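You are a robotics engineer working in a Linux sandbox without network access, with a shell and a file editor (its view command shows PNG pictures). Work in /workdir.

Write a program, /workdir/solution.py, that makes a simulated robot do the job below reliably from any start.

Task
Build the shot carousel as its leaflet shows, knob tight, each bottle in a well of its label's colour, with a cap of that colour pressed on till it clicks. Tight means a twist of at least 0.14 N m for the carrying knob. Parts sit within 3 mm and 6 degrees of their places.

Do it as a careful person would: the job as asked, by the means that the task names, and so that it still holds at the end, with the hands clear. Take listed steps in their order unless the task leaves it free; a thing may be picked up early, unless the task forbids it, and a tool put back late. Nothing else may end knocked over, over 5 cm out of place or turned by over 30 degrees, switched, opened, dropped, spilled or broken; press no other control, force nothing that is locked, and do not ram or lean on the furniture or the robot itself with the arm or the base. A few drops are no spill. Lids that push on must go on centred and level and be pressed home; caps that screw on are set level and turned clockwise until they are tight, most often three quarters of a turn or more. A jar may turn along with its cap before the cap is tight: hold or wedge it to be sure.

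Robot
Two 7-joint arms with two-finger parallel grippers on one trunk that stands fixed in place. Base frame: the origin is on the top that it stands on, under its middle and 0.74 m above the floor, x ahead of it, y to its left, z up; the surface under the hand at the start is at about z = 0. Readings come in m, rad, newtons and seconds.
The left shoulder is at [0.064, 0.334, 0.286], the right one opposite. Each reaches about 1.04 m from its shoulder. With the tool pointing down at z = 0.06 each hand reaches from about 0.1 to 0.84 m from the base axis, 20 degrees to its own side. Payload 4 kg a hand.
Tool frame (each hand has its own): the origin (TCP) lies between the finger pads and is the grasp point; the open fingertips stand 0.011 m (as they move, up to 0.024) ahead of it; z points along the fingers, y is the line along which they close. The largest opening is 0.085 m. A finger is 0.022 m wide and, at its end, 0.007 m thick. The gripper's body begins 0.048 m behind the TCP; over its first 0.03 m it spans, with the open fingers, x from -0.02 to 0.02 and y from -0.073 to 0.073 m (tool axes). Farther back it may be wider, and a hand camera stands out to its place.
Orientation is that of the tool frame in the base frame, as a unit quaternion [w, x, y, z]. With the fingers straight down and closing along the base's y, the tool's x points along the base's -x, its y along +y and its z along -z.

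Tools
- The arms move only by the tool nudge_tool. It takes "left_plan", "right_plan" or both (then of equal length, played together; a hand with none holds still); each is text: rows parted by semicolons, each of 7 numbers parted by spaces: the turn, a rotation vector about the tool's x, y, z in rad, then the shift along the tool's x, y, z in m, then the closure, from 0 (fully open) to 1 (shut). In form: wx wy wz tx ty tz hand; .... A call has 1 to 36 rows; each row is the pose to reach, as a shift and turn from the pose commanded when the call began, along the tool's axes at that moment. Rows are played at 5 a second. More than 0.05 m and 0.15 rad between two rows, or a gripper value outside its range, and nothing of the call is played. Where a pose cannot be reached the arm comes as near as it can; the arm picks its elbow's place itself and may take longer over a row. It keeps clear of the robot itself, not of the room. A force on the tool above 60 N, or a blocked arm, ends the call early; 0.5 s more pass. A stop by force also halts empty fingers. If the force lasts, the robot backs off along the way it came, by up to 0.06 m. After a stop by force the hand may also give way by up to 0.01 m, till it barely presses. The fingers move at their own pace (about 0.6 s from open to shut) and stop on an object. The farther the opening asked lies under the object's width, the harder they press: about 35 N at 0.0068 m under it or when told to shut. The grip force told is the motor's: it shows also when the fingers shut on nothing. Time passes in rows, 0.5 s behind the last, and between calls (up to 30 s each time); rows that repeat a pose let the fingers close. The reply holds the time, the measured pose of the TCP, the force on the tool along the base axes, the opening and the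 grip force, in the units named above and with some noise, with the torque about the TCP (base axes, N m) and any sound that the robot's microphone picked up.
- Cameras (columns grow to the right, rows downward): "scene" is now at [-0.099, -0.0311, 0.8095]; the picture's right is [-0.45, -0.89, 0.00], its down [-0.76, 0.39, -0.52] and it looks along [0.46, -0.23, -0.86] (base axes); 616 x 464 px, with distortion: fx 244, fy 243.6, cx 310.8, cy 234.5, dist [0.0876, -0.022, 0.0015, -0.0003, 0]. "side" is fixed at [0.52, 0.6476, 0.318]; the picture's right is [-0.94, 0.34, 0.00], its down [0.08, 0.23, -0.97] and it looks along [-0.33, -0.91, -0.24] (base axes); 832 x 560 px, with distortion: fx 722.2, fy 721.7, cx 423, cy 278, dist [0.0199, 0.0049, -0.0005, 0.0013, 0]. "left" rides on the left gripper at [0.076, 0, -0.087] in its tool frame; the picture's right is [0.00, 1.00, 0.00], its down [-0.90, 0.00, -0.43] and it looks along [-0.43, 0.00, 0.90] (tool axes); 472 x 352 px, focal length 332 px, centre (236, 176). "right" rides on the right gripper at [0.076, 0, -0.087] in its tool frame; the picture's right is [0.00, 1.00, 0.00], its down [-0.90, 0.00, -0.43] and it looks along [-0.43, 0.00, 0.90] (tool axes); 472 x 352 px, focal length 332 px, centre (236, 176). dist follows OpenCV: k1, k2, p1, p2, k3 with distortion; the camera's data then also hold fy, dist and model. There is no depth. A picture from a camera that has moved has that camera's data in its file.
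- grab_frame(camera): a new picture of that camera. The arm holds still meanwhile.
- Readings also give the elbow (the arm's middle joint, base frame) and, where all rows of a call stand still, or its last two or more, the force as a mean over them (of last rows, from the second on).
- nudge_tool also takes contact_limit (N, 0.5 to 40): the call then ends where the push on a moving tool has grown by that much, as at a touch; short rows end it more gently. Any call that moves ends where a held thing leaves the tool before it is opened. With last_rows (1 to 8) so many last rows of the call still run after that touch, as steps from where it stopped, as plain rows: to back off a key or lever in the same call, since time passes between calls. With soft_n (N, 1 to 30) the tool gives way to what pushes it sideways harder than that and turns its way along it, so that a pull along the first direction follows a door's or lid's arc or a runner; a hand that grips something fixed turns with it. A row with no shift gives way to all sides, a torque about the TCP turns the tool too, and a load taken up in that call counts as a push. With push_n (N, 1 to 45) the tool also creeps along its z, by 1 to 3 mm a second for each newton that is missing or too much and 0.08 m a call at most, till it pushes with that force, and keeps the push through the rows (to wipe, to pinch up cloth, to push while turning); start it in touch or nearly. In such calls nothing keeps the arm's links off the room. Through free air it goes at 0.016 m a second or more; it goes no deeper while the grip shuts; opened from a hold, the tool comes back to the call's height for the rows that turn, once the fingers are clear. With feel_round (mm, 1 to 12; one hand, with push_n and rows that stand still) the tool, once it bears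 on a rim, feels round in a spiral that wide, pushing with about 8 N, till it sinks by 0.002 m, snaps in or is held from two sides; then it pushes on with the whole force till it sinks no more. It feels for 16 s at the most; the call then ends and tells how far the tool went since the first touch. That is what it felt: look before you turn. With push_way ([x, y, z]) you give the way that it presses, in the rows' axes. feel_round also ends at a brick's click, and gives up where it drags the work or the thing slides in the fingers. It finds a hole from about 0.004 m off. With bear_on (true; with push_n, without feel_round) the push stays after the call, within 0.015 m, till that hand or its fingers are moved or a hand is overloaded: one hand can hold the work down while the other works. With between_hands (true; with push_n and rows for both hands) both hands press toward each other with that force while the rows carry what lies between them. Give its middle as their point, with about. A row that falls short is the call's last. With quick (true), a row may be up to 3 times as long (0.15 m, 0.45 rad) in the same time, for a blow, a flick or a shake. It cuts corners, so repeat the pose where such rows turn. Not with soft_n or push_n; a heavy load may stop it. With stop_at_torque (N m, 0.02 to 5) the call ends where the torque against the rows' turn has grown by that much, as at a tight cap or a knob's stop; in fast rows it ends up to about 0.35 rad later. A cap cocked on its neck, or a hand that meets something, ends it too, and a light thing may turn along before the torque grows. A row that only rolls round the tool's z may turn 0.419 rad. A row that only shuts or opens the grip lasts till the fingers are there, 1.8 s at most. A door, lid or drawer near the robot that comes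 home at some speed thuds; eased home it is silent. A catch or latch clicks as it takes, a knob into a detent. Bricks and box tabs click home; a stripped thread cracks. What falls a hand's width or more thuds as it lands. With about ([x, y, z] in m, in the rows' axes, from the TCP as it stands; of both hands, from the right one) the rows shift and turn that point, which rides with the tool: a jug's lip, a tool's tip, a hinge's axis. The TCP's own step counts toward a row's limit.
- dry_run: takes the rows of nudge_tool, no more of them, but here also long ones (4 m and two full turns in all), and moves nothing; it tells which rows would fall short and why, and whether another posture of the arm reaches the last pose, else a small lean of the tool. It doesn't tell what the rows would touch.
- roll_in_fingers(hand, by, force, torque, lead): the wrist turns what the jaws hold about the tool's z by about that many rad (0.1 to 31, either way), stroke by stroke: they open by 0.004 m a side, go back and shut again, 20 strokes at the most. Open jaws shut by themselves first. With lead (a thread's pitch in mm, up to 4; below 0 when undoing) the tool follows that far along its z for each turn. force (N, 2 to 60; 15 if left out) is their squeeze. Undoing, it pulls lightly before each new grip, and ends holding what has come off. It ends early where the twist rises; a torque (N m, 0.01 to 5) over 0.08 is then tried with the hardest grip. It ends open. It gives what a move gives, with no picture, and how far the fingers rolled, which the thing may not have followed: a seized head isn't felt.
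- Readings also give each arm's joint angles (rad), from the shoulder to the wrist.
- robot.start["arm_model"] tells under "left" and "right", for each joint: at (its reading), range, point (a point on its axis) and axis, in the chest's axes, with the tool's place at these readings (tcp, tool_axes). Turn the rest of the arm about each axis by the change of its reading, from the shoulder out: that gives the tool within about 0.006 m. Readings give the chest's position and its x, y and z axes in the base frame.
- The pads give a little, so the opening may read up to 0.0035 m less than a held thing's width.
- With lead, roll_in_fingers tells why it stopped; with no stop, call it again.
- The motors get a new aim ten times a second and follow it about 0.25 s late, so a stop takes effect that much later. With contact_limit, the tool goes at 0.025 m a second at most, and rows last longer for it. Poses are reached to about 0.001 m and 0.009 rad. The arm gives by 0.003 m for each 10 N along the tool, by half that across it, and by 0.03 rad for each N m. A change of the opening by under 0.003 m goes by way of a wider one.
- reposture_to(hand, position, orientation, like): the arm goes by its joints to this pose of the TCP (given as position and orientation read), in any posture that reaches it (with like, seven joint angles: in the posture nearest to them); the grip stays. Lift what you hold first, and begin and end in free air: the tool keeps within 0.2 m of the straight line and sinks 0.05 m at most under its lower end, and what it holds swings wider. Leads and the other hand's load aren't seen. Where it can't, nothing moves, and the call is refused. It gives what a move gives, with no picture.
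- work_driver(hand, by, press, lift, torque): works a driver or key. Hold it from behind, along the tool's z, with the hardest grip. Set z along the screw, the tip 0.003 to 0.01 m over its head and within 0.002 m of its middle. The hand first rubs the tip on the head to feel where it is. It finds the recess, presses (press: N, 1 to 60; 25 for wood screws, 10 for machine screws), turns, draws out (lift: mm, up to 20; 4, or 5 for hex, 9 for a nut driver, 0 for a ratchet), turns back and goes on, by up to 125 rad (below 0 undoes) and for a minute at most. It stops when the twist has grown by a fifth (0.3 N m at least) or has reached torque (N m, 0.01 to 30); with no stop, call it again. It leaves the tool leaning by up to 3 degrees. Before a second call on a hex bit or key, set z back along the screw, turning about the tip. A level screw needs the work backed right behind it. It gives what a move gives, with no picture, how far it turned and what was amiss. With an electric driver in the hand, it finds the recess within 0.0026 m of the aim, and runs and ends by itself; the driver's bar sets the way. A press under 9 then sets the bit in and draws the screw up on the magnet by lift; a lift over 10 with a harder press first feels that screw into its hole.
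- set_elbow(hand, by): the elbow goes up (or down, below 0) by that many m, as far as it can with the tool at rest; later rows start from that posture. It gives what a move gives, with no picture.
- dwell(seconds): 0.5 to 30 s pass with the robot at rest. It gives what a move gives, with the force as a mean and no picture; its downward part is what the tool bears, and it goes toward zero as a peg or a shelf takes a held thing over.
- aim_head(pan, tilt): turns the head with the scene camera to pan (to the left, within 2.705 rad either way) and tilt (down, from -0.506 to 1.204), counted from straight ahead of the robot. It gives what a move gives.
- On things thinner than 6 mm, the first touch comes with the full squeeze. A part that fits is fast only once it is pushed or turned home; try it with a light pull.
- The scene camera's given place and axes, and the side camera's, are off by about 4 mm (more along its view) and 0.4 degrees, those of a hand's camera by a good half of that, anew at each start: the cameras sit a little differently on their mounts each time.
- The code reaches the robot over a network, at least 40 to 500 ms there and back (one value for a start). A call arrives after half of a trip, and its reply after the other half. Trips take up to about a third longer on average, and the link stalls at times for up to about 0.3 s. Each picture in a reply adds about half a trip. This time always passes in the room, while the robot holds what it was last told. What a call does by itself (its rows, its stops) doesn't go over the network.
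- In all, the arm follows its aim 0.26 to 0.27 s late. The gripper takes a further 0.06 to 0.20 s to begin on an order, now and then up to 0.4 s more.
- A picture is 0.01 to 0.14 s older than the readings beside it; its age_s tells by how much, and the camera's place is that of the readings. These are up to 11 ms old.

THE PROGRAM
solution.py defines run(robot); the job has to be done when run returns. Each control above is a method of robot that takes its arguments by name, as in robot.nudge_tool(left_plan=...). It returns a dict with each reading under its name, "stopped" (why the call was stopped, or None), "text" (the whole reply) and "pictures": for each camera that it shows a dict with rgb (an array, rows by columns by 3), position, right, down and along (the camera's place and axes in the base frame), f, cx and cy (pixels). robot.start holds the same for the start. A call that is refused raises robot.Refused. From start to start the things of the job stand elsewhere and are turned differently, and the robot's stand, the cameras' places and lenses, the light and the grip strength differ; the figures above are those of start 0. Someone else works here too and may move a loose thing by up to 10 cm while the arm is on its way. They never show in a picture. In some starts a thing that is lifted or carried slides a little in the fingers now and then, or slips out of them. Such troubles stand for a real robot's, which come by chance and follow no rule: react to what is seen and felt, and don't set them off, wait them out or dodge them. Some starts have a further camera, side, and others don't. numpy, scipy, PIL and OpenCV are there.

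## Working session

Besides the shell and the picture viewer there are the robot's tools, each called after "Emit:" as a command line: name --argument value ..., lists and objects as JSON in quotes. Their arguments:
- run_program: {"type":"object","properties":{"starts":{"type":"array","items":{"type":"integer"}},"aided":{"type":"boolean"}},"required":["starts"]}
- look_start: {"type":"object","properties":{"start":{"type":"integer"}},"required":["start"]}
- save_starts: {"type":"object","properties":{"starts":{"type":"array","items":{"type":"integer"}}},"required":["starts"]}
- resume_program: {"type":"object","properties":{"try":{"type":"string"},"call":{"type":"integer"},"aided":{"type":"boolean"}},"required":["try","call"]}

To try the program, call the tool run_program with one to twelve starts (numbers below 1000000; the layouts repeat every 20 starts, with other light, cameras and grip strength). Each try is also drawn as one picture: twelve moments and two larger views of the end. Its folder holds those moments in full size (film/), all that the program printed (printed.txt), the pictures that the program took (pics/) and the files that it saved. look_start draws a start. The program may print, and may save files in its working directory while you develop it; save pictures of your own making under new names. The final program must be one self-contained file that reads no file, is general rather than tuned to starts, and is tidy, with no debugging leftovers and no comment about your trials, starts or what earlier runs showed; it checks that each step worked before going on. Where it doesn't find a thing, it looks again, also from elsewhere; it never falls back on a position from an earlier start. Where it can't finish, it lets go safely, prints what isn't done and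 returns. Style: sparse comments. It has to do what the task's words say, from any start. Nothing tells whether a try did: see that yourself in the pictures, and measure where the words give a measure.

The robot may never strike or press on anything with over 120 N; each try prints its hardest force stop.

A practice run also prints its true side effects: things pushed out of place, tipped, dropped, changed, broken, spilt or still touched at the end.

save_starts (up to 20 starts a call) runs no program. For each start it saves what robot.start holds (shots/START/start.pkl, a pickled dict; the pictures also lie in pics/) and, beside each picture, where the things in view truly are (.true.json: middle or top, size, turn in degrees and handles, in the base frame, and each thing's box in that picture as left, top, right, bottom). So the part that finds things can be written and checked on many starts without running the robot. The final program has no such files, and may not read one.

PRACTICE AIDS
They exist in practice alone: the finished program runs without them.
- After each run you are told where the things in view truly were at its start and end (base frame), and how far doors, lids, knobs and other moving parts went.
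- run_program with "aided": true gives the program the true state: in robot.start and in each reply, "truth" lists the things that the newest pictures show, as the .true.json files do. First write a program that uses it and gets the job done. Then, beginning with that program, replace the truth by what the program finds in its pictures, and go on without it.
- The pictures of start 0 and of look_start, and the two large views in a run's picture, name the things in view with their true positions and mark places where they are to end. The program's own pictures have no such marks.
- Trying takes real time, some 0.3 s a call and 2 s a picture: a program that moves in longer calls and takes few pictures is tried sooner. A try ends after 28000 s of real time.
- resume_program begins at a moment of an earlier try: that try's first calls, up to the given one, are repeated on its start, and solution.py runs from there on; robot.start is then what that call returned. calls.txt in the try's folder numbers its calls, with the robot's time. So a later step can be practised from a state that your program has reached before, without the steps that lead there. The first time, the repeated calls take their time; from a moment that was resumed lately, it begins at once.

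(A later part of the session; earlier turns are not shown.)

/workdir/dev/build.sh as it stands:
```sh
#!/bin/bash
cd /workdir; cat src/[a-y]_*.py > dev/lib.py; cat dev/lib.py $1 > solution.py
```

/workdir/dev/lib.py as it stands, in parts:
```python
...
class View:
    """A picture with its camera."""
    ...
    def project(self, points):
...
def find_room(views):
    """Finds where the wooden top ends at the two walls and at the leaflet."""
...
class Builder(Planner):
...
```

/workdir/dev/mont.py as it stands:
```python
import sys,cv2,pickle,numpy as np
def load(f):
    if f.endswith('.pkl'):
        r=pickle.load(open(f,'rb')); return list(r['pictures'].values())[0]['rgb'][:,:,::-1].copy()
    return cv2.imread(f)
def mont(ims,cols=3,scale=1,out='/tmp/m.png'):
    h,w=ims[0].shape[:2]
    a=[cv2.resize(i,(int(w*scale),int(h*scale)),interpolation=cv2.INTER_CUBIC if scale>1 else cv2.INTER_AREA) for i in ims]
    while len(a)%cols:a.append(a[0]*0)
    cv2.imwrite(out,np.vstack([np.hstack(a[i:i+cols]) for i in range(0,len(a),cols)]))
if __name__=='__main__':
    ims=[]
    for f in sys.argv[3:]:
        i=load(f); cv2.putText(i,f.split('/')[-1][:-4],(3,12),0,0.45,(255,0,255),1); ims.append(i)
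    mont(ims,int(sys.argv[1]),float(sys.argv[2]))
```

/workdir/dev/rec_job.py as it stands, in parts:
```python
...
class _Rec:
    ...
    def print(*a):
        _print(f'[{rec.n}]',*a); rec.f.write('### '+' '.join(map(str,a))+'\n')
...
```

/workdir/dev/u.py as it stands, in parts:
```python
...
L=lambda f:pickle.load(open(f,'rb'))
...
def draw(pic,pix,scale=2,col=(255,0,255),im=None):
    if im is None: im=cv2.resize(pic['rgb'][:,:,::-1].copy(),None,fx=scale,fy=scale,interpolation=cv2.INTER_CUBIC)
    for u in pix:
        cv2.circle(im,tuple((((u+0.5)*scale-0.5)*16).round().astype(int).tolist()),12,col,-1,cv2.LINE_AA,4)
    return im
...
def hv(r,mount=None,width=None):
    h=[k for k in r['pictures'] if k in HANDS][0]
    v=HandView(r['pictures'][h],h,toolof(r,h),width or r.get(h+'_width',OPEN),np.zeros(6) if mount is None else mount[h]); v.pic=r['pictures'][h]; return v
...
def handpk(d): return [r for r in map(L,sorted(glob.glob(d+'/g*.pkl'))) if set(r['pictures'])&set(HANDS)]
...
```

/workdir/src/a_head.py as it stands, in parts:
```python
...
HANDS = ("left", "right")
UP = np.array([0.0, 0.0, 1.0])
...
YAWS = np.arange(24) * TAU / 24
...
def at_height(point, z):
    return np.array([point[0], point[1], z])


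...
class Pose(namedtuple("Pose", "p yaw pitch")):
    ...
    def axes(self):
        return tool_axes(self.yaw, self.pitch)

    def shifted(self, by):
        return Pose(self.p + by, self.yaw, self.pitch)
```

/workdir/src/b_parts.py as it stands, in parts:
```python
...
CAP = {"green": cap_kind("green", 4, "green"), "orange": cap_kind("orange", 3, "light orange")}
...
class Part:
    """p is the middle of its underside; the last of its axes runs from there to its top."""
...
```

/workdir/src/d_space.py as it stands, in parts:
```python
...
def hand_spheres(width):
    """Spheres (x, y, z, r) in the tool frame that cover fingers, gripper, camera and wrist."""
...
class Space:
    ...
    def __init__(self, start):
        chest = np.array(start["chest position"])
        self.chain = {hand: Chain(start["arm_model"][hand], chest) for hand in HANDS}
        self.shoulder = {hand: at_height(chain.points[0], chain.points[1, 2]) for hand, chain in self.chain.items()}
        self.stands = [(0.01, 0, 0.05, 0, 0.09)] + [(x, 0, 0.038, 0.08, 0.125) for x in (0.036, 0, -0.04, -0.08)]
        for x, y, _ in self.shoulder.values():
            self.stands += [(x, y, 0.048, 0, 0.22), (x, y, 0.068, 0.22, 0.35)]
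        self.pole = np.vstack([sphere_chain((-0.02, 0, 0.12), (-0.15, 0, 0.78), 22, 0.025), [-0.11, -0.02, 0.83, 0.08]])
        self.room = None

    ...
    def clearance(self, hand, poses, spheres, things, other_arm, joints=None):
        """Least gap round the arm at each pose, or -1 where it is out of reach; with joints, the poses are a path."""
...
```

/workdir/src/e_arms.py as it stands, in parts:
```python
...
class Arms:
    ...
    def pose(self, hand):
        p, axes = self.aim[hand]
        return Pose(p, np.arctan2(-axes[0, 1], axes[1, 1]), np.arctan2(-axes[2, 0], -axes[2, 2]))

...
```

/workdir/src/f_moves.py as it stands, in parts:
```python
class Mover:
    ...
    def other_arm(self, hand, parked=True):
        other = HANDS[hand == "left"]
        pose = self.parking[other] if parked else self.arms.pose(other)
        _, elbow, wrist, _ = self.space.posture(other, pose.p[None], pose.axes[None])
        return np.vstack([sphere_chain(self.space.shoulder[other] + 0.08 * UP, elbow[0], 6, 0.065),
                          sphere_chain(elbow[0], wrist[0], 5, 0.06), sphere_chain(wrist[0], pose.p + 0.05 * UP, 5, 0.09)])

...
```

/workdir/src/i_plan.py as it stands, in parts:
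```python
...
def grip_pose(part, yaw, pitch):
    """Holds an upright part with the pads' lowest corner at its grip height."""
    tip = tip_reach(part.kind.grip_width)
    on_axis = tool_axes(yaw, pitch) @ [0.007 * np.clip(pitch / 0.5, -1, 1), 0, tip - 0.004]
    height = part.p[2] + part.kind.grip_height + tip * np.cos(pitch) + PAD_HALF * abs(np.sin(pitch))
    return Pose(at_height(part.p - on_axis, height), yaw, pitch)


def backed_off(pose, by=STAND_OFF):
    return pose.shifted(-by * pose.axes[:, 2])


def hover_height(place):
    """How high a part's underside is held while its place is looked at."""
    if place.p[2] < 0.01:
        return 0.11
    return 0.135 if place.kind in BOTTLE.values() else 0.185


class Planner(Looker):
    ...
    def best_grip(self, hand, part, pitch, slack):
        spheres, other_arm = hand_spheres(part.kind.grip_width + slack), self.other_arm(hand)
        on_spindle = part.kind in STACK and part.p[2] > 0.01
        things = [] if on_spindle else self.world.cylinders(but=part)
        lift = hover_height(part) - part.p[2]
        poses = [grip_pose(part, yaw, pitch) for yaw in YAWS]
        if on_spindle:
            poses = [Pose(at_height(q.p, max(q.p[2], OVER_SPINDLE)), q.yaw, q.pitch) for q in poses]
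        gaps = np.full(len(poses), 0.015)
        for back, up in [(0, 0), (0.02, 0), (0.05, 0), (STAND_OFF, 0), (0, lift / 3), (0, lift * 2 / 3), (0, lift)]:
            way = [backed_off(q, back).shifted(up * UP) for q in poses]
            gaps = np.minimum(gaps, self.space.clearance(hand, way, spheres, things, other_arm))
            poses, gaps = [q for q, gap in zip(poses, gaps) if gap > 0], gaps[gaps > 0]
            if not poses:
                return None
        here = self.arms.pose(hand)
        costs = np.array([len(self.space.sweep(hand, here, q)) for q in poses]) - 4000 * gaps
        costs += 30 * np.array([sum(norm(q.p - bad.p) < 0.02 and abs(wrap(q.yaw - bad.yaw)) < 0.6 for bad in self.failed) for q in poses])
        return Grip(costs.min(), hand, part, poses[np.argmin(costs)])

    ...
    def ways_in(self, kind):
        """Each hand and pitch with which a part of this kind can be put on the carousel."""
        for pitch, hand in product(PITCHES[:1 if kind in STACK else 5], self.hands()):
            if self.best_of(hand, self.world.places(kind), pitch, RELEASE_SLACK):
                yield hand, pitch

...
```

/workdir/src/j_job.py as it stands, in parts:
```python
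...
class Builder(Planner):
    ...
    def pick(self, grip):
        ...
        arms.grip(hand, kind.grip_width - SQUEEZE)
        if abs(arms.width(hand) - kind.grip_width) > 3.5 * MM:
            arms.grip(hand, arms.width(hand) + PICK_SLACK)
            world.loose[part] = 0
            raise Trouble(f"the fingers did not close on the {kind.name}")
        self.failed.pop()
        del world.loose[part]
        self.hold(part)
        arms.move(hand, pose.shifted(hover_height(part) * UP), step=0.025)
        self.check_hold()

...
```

```bash
cd /workdir && sed -i 's/PITCHES\[:1 if kind in STACK else 5\]/PITCHES[:1 if kind is KNOB else 5]/' src/i_plan.py && dev/build.sh dev/rec_job.py && cat > /tmp/t7.py <<'E'
from u import *
class R: pass
r=R(); r.start=L(f'/workdir/shots/3/start.pkl'); b=Builder(r)
b.space.room=find_room([View(r.start['pictures']['scene'])])
p=Part(CAP['green'],np.array([0.0866,0.0071,0]))
for h in HANDS:
  for pitch in (-0.6,0.4,0.6,-0.8,0.8,-0.95):
    poses=[grip_pose(p,y,pitch) for y in YAWS]
    g=np.array([b.space.clearance(h,[backed_off(q,bk).shifted(up*UP) for q in poses],hand_spheres(0.047),[],b.other_arm(h)) for bk,up in [(0, 0), (0.02, 0), (0.05, 0), (.09, 0), (0, .037), (0, .074), (0, .11)]])
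    i=np.argmax(g[:4].min(0)); print(h,pitch,YAWS[i].round(2),g[:,i])
ims=[]
for d in ('3','16','14'):
  for r in handpk('/workdir/runs/013_start'+d):
    v=hv(r); u=v.project(np.array([0.05,0,0.06]))
    if 60<u[0]<410 and 50<u[1]<270 and len(ims)<4:
        pts=np.vstack([np.c_[c[0]+c[2]*np.cos(YAWS),c[1]+c[2]*np.sin(YAWS),np.full(24,z)] for c,z in ((b.space.stands[0],0),(b.space.stands[1],0.125))])
        ims.append(draw(v.pic,v.project(pts),1.5))
mont(ims,2)
E
dev/py /tmp/t7.py
```

```text
left -0.6 0.0 [ 0.007   0.0197  0.0277  0.0448  0.0077 -0.0034 -0.0015]
left 0.4 3.14 [-0.0001  0.0159  0.0185  0.0291  0.0049 -0.0037 -0.0032]
left 0.6 3.14 [ 0.0088  0.0197  0.0277  0.0448  0.0077 -0.0034 -0.0015]
left -0.8 0.0 [-1.     -1.     -1.      0.0604 -1.     -0.0014  0.0013]
left 0.8 3.14 [ 0.0109  0.0247  0.0381  0.0604  0.0105 -0.0014  0.0013]
left -0.95 0.0 [-1.     -1.     -1.     -1.     -1.     -1.      0.0033]
right -0.6 0.0 [ 0.007   0.0197  0.0277  0.0448  0.0077 -0.0034 -0.0015]
right 0.4 3.14 [-0.0001  0.0159  0.0185  0.0291  0.0049 -0.0037 -0.0032]
right 0.6 3.14 [ 0.0088  0.0197  0.0277  0.0448  0.0077 -0.0034 -0.0015]
right -0.8 0.0 [-1.     -1.      0.0381  0.0604  0.0105 -0.0014  0.0013]
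right 0.8 3.14 [ 0.0109  0.0247  0.0381  0.0604  0.0105 -0.0014  0.0013]
right -0.95 0.0 [-1.     -1.     -1.      0.0708 -1.     -1.      0.0033]
```

View /tmp/m.png

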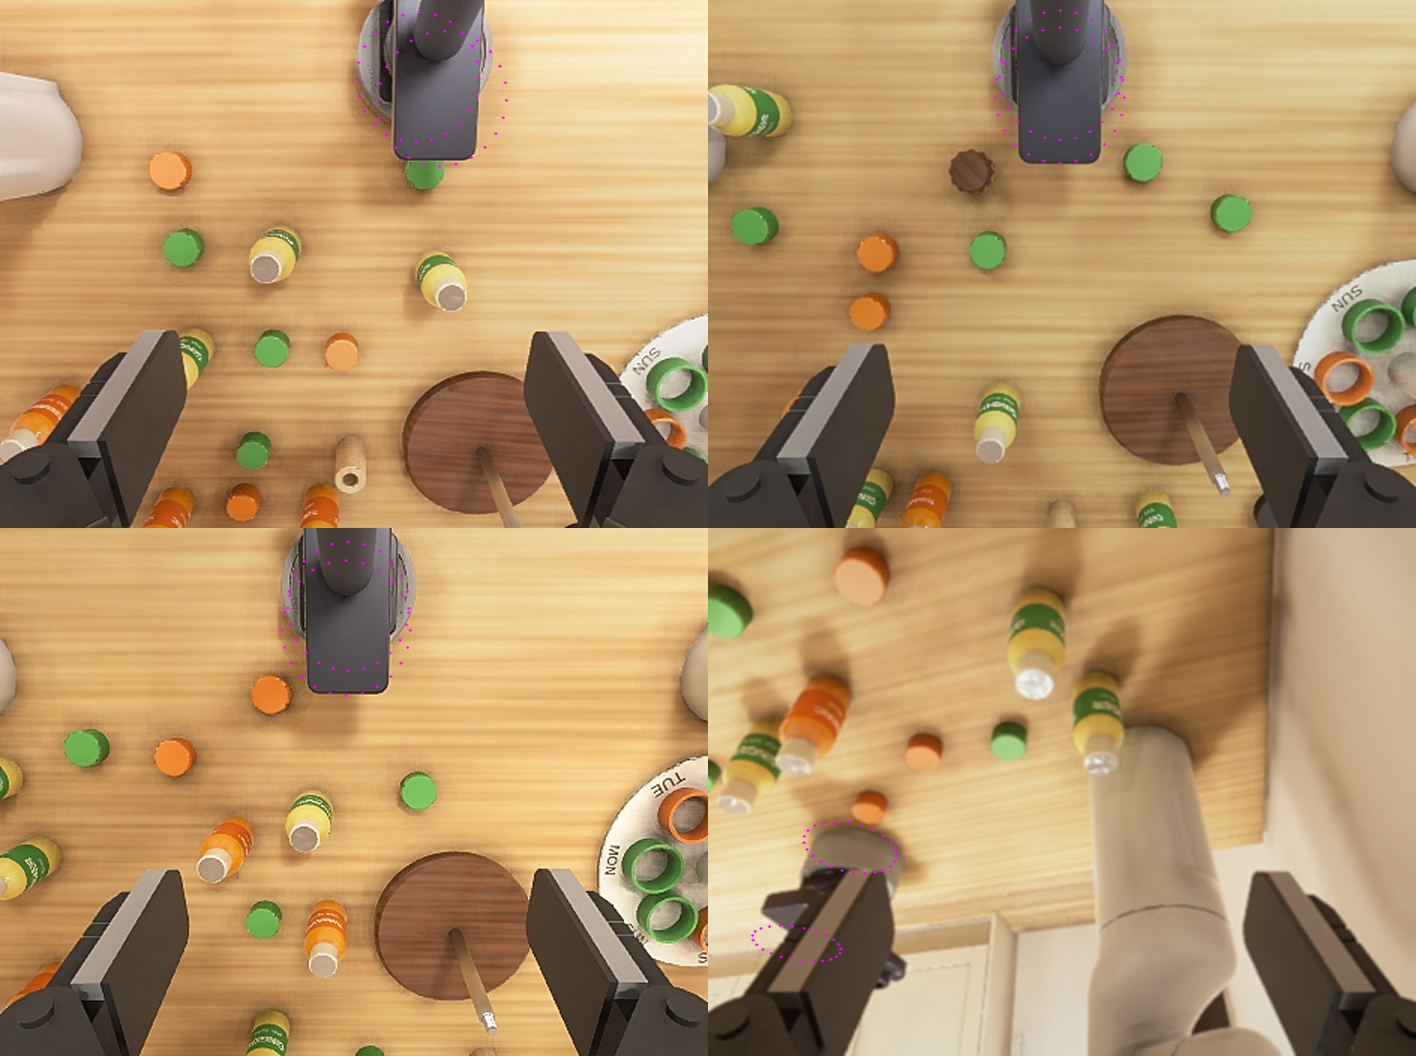

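```bash
cd /workdir && cat > /tmp/t8.py <<'E'
from u import *
V=[]
for d in ('3','16','14'):
  for r in handpk('/workdir/runs/013_start'+d):
    v=hv(r); u=v.project(np.array([0.05,0,0.06]))
    if 60<u[0]<410 and 50<u[1]<270 and len(V)<4: V.append(v)
for obs in ([(395,159),(1019-708,163),(307,693-528),(778-708,924-528)],[(477,159),(1101-708,163),(389,693-528)]):
    o=least_squares(lambda p:np.concatenate([v.project(p)-np.array(u)/1.5 for v,u in zip(V,obs)]),[0.07,0,0.1]); print(o.x,o.fun.round(1))
E
dev/py /tmp/t8.py
```

```text
[ 0.0736 -0.0234  0.1297] [ 4.3  4.3  0.7 -0.7 -0.3  0.8  8.1  2.2]
[0.0733 0.0275 0.1058] [-0.1  2.5  0.5 -1.9 -0.4 -0.6]
```

```bash
cd /workdir && python3 - <<'E'
s=open('src/d_space.py').read()
s=s.replace("[(x, 0, 0.038, 0.08, 0.125) for x in (0.036, 0, -0.04, -0.08)]\n","[(x, 0, 0.036, 0.08, 0.125) for x in (0.03, 0, -0.04, -0.08)]\n        self.stands += [(0.06, y, 0.019, 0.08, 0.125) for y in (-0.014, 0.014)]\n")
open('src/d_space.py','w').write(s)
s=open('src/i_plan.py').read()
s=s.replace('''def hover_height(''','''def lifted(pose, by):
    """Up, and a little away from whatever made the hand lean."""
    return pose.shifted(by * at_height(-0.25 * pose.axes[:, 2], 1.0))


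def hover_height(''').replace("backed_off(q, back).shifted(up * UP)","lifted(backed_off(q, back), up)")
open('src/i_plan.py','w').write(s)
s=open('src/j_job.py').read()
s=s.replace("pose.shifted(hover_height(part) * UP)","lifted(pose, hover_height(part))")
open('src/j_job.py','w').write(s)
E
dev/py dev/t_plan.py 3 19 16 14; dev/build.sh dev/rec_job.py
```

```text
3: BE r TU [aside r0.0 [ 0.36 -0.06]->[ 0.58 -0.29]] [aside r0.0 [0.47 0.11]->[0.1  0.15]] r SL r KN r GI r r l l-0.2 TU l r r GR r l l FAIL no hand can get at the green cap [0.0866 0.0071 0.    ] OR l r l0.2 6s
19: BE r TU [aside r0.0 [0.17 0.16]->[ 0.54 -0.31]] [aside r0.0 [ 0.25 -0.  ]->[ 0.4  -0.33]] r-0.2 SL r KN GI r r r r-0.2 TU r r [aside r0.6 [ 0.15 -0.31]->[ 0.54 -0.31]] r GR r r l OR l r 6s
16: BE r TU [aside r0.0 [0.42 0.1 ]->[ 0.54 -0.28]] r SL r KN [aside l-0.2 [ 0.08 -0.07]->[ 0.5  -0.18]] l GI l r r l0.4 TU l r r GR r l r-0.4 l0.4 OR l l l 6s
14: BE l TU [aside l0.0 [ 0.29 -0.02]->[0.4 0.4]] r SL r KN r GI r r l-0.2 [aside l0.6 [ 0.15 -0.31]->[ 0.52 -0.18]] l TU l l r GR r r r l0.2 OR l l-0.2 l-0.4 6s
```

Emit:
run_program --starts '[2,1]' --aided true

```text
start 2: the program ran to its end; ended at 870 s after 395 calls; force stops 0; side effects: sh bottle4 is still touched; picture: runs/014_start2/film.png
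truly, at the start (base frame, m): carousel foot middle [0.328, 0.07, 0.075], turned -87.0 degrees; bearing ring middle [0.466, 0.292, 0.006], turned -99.0 degrees; day turntable middle [0.309, 0.273, 0.027], turned -90.0 degrees; ginger shot bottle middle [0.382, -0.277, 0.042], turned 89.0 degrees; turmeric shot bottle middle [0.079, -0.208, 0.042], turned 108.0 degrees; ginger shot bottle middle [0.297, -0.21, 0.042], turned 82.0 degrees; turmeric shot bottle middle [0.369, -0.136, 0.042], turned -170.0 degrees; ginger shot bottle middle [0.331, -0.067, 0.042], turned 159.0 degrees; turmeric shot bottle middle [0.572, -0.313, 0.042], turned -157.0 degrees; ginger shot bottle middle [0.446, -0.208, 0.042], turned -161.0 degrees; column sleeve middle [0.453, 0.153, 0.025], turned 80.0 degrees; green shot cap middle [0.602, -0.227, 0.009], turned 105.0 degrees; orange shot cap middle [0.23, -0.069, 0.009], turned -58.0 degrees; green shot cap middle [0.393, -0.377, 0.009], turned 68.0 degrees; orange shot cap middle [0.192, -0.015, 0.009], turned -92.0 degrees; green shot cap middle [0.214, -0.197, 0.009], turned -179.0 degrees
truly, at the end (base frame, m): carousel foot middle [0.327, 0.07, 0.075], turned -88.0 degrees; bearing ring middle [0.328, 0.069, 0.026], turned 138.0 degrees; day turntable middle [0.328, 0.07, 0.059], turned -107.0 degrees; ginger shot bottle middle [0.375, 0.027, 0.08], turned 164.0 degrees; turmeric shot bottle middle [0.324, 0.007, 0.08], turned -42.0 degrees; ginger shot bottle middle [0.269, 0.089, 0.08], turned 157.0 degrees; turmeric shot bottle middle [0.3, 0.533, 0.391], turned -156.0 degrees; ginger shot bottle middle [0.277, 0.035, 0.08], turned 174.0 degrees; turmeric shot bottle middle [0.391, 0.081, 0.08], turned -23.0 degrees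; ginger shot bottle middle [0.36, 0.126, 0.08], turned -116.0 degrees; column sleeve middle [0.328, 0.07, 0.111], turned 79.0 degrees; green shot cap middle [0.602, -0.227, 0.009], turned 105.0 degrees; orange shot cap middle [0.23, -0.069, 0.009], turned -58.0 degrees; green shot cap middle [0.393, -0.377, 0.009], turned 68.0 degrees; orange shot cap middle [0.192, -0.015, 0.009], turned -92.0 degrees; green shot cap middle [0.214, -0.197, 0.009], turned -179.0 degrees
[254] Trying again: the turmeric bottle is not in the fingers.
[313] Trying again: the carousel is not where it was.
[333] Trying again: the carousel is not where it was.
[353] Trying again: the carousel is not where it was.
[373] Trying again: the carousel is not where it was.
[393] Stopping: the carousel is not where it was.
[395] Not done: 1 x turmeric bottle not in place; 4 x green cap not in place; 3 x orange cap not in place.
real 1235 cpu 37

start 1: the program crashed; ended at 232 s after 130 calls; force stops 0; side effects: sh table is still touched; picture: runs/014_start1/film.png
truly, at the start (base frame, m): carousel foot middle [0.298, 0.115, 0.075], turned -86.0 degrees; bearing ring middle [0.436, 0.169, 0.006], turned -80.0 degrees; day turntable middle [0.244, 0.337, 0.027], turned -80.0 degrees; ginger shot bottle middle [0.126, 0.097, 0.042], turned 143.0 degrees; turmeric shot bottle middle [0.115, -0.07, 0.042], turned 89.0 degrees; ginger shot bottle middle [0.28, -0.139, 0.042], turned -79.0 degrees; turmeric shot bottle middle [0.326, -0.013, 0.042], turned 80.0 degrees; ginger shot bottle middle [0.443, -0.27, 0.042], turned 31.0 degrees; turmeric shot bottle middle [0.521, -0.19, 0.042], turned 45.0 degrees; ginger shot bottle middle [0.321, -0.323, 0.042], turned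 -90.0 degrees; column sleeve middle [0.447, -0.182, 0.025], turned 141.0 degrees; green shot cap middle [0.131, -0.169, 0.009], turned 114.0 degrees; orange shot cap middle [0.361, -0.1, 0.009], turned -173.0 degrees; green shot cap middle [0.211, -0.142, 0.009], turned 35.0 degrees; orange shot cap middle [0.17, 0.014, 0.009], turned 57.0 degrees; green shot cap middle [0.236, -0.057, 0.009], turned 30.0 degrees
truly, at the end (base frame, m): carousel foot middle [0.243, 0.129, 0.075], turned -84.0 degrees; bearing ring middle [0.243, 0.129, 0.026], turned 157.0 degrees; day turntable middle [0.374, -0.302, 0.403], turned 76.0 degrees; ginger shot bottle middle [0.199, -0.264, 0.042], turned -67.0 degrees; turmeric shot bottle middle [0.115, -0.07, 0.042], turned 89.0 degrees; ginger shot bottle middle [0.28, -0.139, 0.042], turned -79.0 degrees; turmeric shot bottle middle [0.326, -0.013, 0.042], turned 80.0 degrees; ginger shot bottle middle [0.443, -0.27, 0.042], turned 31.0 degrees; turmeric shot bottle middle [0.521, -0.19, 0.042], turned 45.0 degrees; ginger shot bottle middle [0.321, -0.323, 0.042], turned -90.0 degrees; column sleeve middle [0.447, -0.182, 0.025], turned 141.0 degrees; green shot cap middle [0.131, -0.169, 0.009], turned 114.0 degrees; orange shot cap middle [0.361, -0.1, 0.009], turned -173.0 degrees; green shot cap middle [0.211, -0.142, 0.009], turned 35.0 degrees; orange shot cap middle [0.17, 0.014, 0.009], turned 57.0 degrees; green shot cap middle [0.236, -0.057, 0.009], turned 30.0 degrees
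[124] Trying again: there is no way to carry the turntable.
[125] Trying again: there is no room to set the turntable down.
[126] Trying again: there is no room to set the turntable down.
[127] Trying again: there is no room to set the turntable down.
[128] Stopping: there is no room to set the turntable down.
Traceback (most recent call last):
  File "solution.py", line 1423, in run
    _run(rec); _print('real',round(_tm.time()-t0),'cpu',round(_tm.process_time()))
    ~~~~^^^^^
  File "solution.py", line 1380, in run
    builder.park(builder.hand, builder.world.cylinders())
    ~~~~~~~~~~~~^^^^^^^^^^^^^^^^^^^^^^^^^^^^^^^^^^^^^^^^^
  File "solution.py", line 833, in park
    if not self.travel(hand, self.parking[hand], things, floor=0.22):
           ~~~~~~~~~~~^^^^^^^^^^^^^^^^^^^^^^^^^^^^^^^^^^^^^^^^^^^^^^
  File "solution.py", line 828, in travel
    raise Trouble(f"the {hand} hand was stopped on its way: {stopped}")
<run_path>.Trouble: the right hand was stopped on its way: None
```

```bash
cd /workdir; sed -n '/^7[0-9] /,$p' runs/014_start1/log.txt | cut -c1-210 | head -60
```

```text
71 take_stock/view_of/picture PIC held=None
73 take_stock/view_of/travel t119 l [302.9, 137.2, 195.7] F[1.3, 0.7, -0.4] Tz0.02 w85.3  
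75 take_stock/view_of/picture PIC held=None
77 fetch/pick/travel t126 l [435.2, 168.8, 112.2] F[-0.9, 0.8, 0.8] Tz-0.06 w71.5  
79 fetch/pick/picture PIC held=None
80 fetch/pick/move t133 l [434.7, 169.5, 22.1] F[-0.1, 0.3, 0.0] Tz0.0 w71.5  
81 fetch/pick/settle/move t133 l [436.0, 168.8, 23.2] F[-0.4, -0.5, 0.2] Tz0.0 w71.5  
82 fetch/pick/grip t135 l [436.0, 168.9, 23.2] F[0.1, -0.1, -0.3] Tz-0.01 w55.4  
83 fetch/pick/move t137 l [434.8, 169.0, 132.7] F[-0.1, -0.8, 0.3] Tz0.0 w55.4  
85 hover/carry/travel t140 l [296.4, 114.7, 207.9] F[0.0, -0.3, -0.1] Tz-0.01 w55.4  
87 hover/look_at_held/picture PIC held=('bearing ring', [-0.2, 0.0, 23.2], 0.001)
89 hover/carry/travel t145 l [243.0, 128.6, 209.6] F[-0.8, 0.2, 0.1] Tz0.02 w55.4  
91 hover/look_at_held/picture PIC held=('bearing ring', [-0.2, 0.0, 23.2], 0.001)
92 insert t148 l [243.6, 128.2, 178.4] F[0.8, 0.1, -0.5] Tz0.0 w55.4  
93 insert/lower/move t153 l [242.7, 128.0, 104.0] F[1.2, 1.2, 0.2] Tz-0.04 w55.4  
94 release/grip t155 l [242.7, 128.0, 104.0] F[0.5, -0.7, 0.6] Tz0.01 w65.6  
95 withdraw/move t157 l [242.8, 128.6, 194.0] F[0.5, -0.5, 0.0] Tz0.03 w65.6  
97 confirm/picture PIC held=None
99 fetch/move_aside/pick/travel t162 l [125.8, 97.0, 182.5] F[-0.3, -0.4, 0.1] Tz0.02 w38.7  
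101 fetch/move_aside/pick/picture PIC held=None
102 fetch/move_aside/pick/move t168 l [125.8, 96.4, 89.5] F[0.3, -0.1, -0.8] Tz0.01 w38.7  
103 fetch/move_aside/pick/grip t170 l [125.9, 96.5, 89.7] F[0.0, 0.8, 0.0] Tz0.0 w22.9  
104 fetch/move_aside/pick/move t172 l [127.4, 95.3, 199.9] F[0.9, -0.3, -1.3] Tz0.0 w22.9  
106 move_aside/set_down/carry/travel t178 l [199.5, -263.7, 199.9] F[0.2, 0.5, -1.1] Tz-0.02 w22.9  
108 move_aside/set_down/look_at_held/picture PIC held=('ginger bottle', [-0.4, 0.0, 89.7], -0.002)
109 fetch/move_aside/set_down/move t182 l [198.7, -263.9, 103.0] F[-0.4, -0.3, -1.0] Tz0.02 w22.9  
110 move_aside/set_down/lower/move t184 l [200.2, -264.8, 89.6] F[-0.5, 0.6, -0.9] Tz0.0 w22.9  stopped in row 7 (left hand): the force on the tool changed by as much as was asked
111 move_aside/set_down/release/grip t186 l [200.2, -264.8, 89.5] F[-0.1, -0.4, -0.3] Tz0.01 w32.3  
112 move_aside/set_down/withdraw/move t188 l [200.3, -264.7, 181.7] F[-0.2, 0.4, -0.3] Tz0.01 w32.3  
114 pick/change_to/park/travel t194 l [298.1, 531.8, 442.4] F[0.0, 0.0, 0.2] Tz-0.01 w32.3  
115 change_to/park/straighten/reposture t199 l [300.8, 532.9, 439.9] F[-0.7, 1.0, 1.2] Tz-0.02 w32.3  
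117 fetch/pick/travel t206 r [243.1, 337.1, 144.3] F[-0.2, 0.2, -0.1] Tz-0.01 w50.1  
119 fetch/pick/picture PIC held=None
120 fetch/pick/move t213 r [240.8, 338.9, 55.0] F[-0.9, -0.1, 0.2] Tz-0.03 w50.3  
121 fetch/pick/settle/move t214 r [240.7, 337.7, 54.7] F[-0.8, 0.7, 0.2] Tz0.01 w50.3  
122 fetch/pick/settle/move t214 r [241.6, 337.2, 54.1] F[0.2, -1.0, -0.6] Tz0.04 w50.3  
123 fetch/pick/grip t216 r [242.5, 337.9, 55.6] F[0.4, -0.8, 1.7] Tz-0.05 w32.9  
124 fetch/pick/move t218 r [241.0, 339.2, 166.2] F[0.0, 0.0, -3.8] Tz0.01 w32.9  
### Trying again: there is no way to carry the turntable.
125 recover/move t221 r [240.6, 336.4, 236.0] F[0.6, -0.5, -3.9] Tz0.02 w32.9  
### Trying again: there is no room to set the turntable down.
126 recover/move t223 r [240.4, 336.6, 240.5] F[-0.3, 0.4, -3.2] Tz0.03 w32.9  
### Trying again: there is no room to set the turntable down.
127 recover/move t223 r [240.3, 336.6, 240.4] F[-0.2, 0.0, -3.0] Tz-0.01 w32.9  
### Trying again: there is no room to set the turntable down.
128 recover/move t224 r [240.3, 336.4, 241.3] F[0.2, 0.2, -3.5] Tz-0.02 w32.9  
### Stopping: there is no room to set the turntable down.
130 run/run/park/travel t232 r [374.2, -301.8, 431.3] F[-0.1, -0.5, -3.8] Tz-0.01 w32.9  
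```

View /workdir/runs/014_start1/film.png

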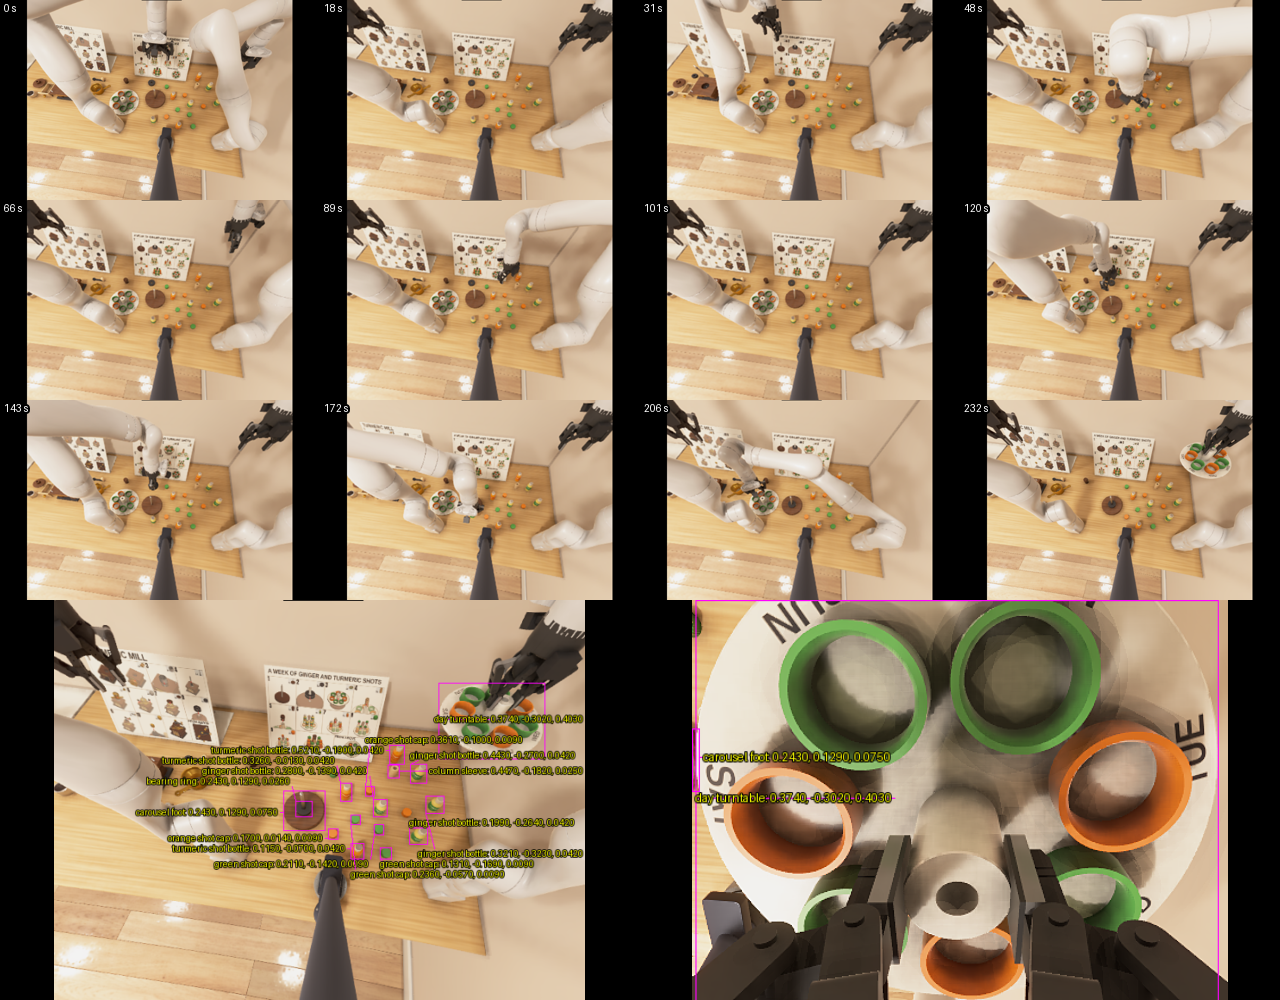

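```bash
cd /workdir && wc -l src/* && ls dev runs
```

```text
   83 src/a_head.py
  142 src/b_parts.py
  264 src/c_vision.py
  153 src/d_space.py
  120 src/e_arms.py
   75 src/f_moves.py
   90 src/g_world.py
  110 src/h_look.py
   92 src/i_plan.py
  253 src/j_job.py
 1382 total
dev:
__pycache__
base0.py
build.sh
cam0.py
kin.py
lib.py
mont.py
py
rec.pkl
rec_job.py
survey_job.py
t_plan.py
t_survey.py
u.py

runs:
002_start1
003_start2
004_start2
005_start2
006_start2
007_start2
008_start15
009_start1
009_start15
010_start1
010_start15
011_start1
012_start0
012_start1
012_start15
013_start12
013_start14
013_start16
013_start18
013_start3
013_start5
013_start8
014_start1
014_start2
```

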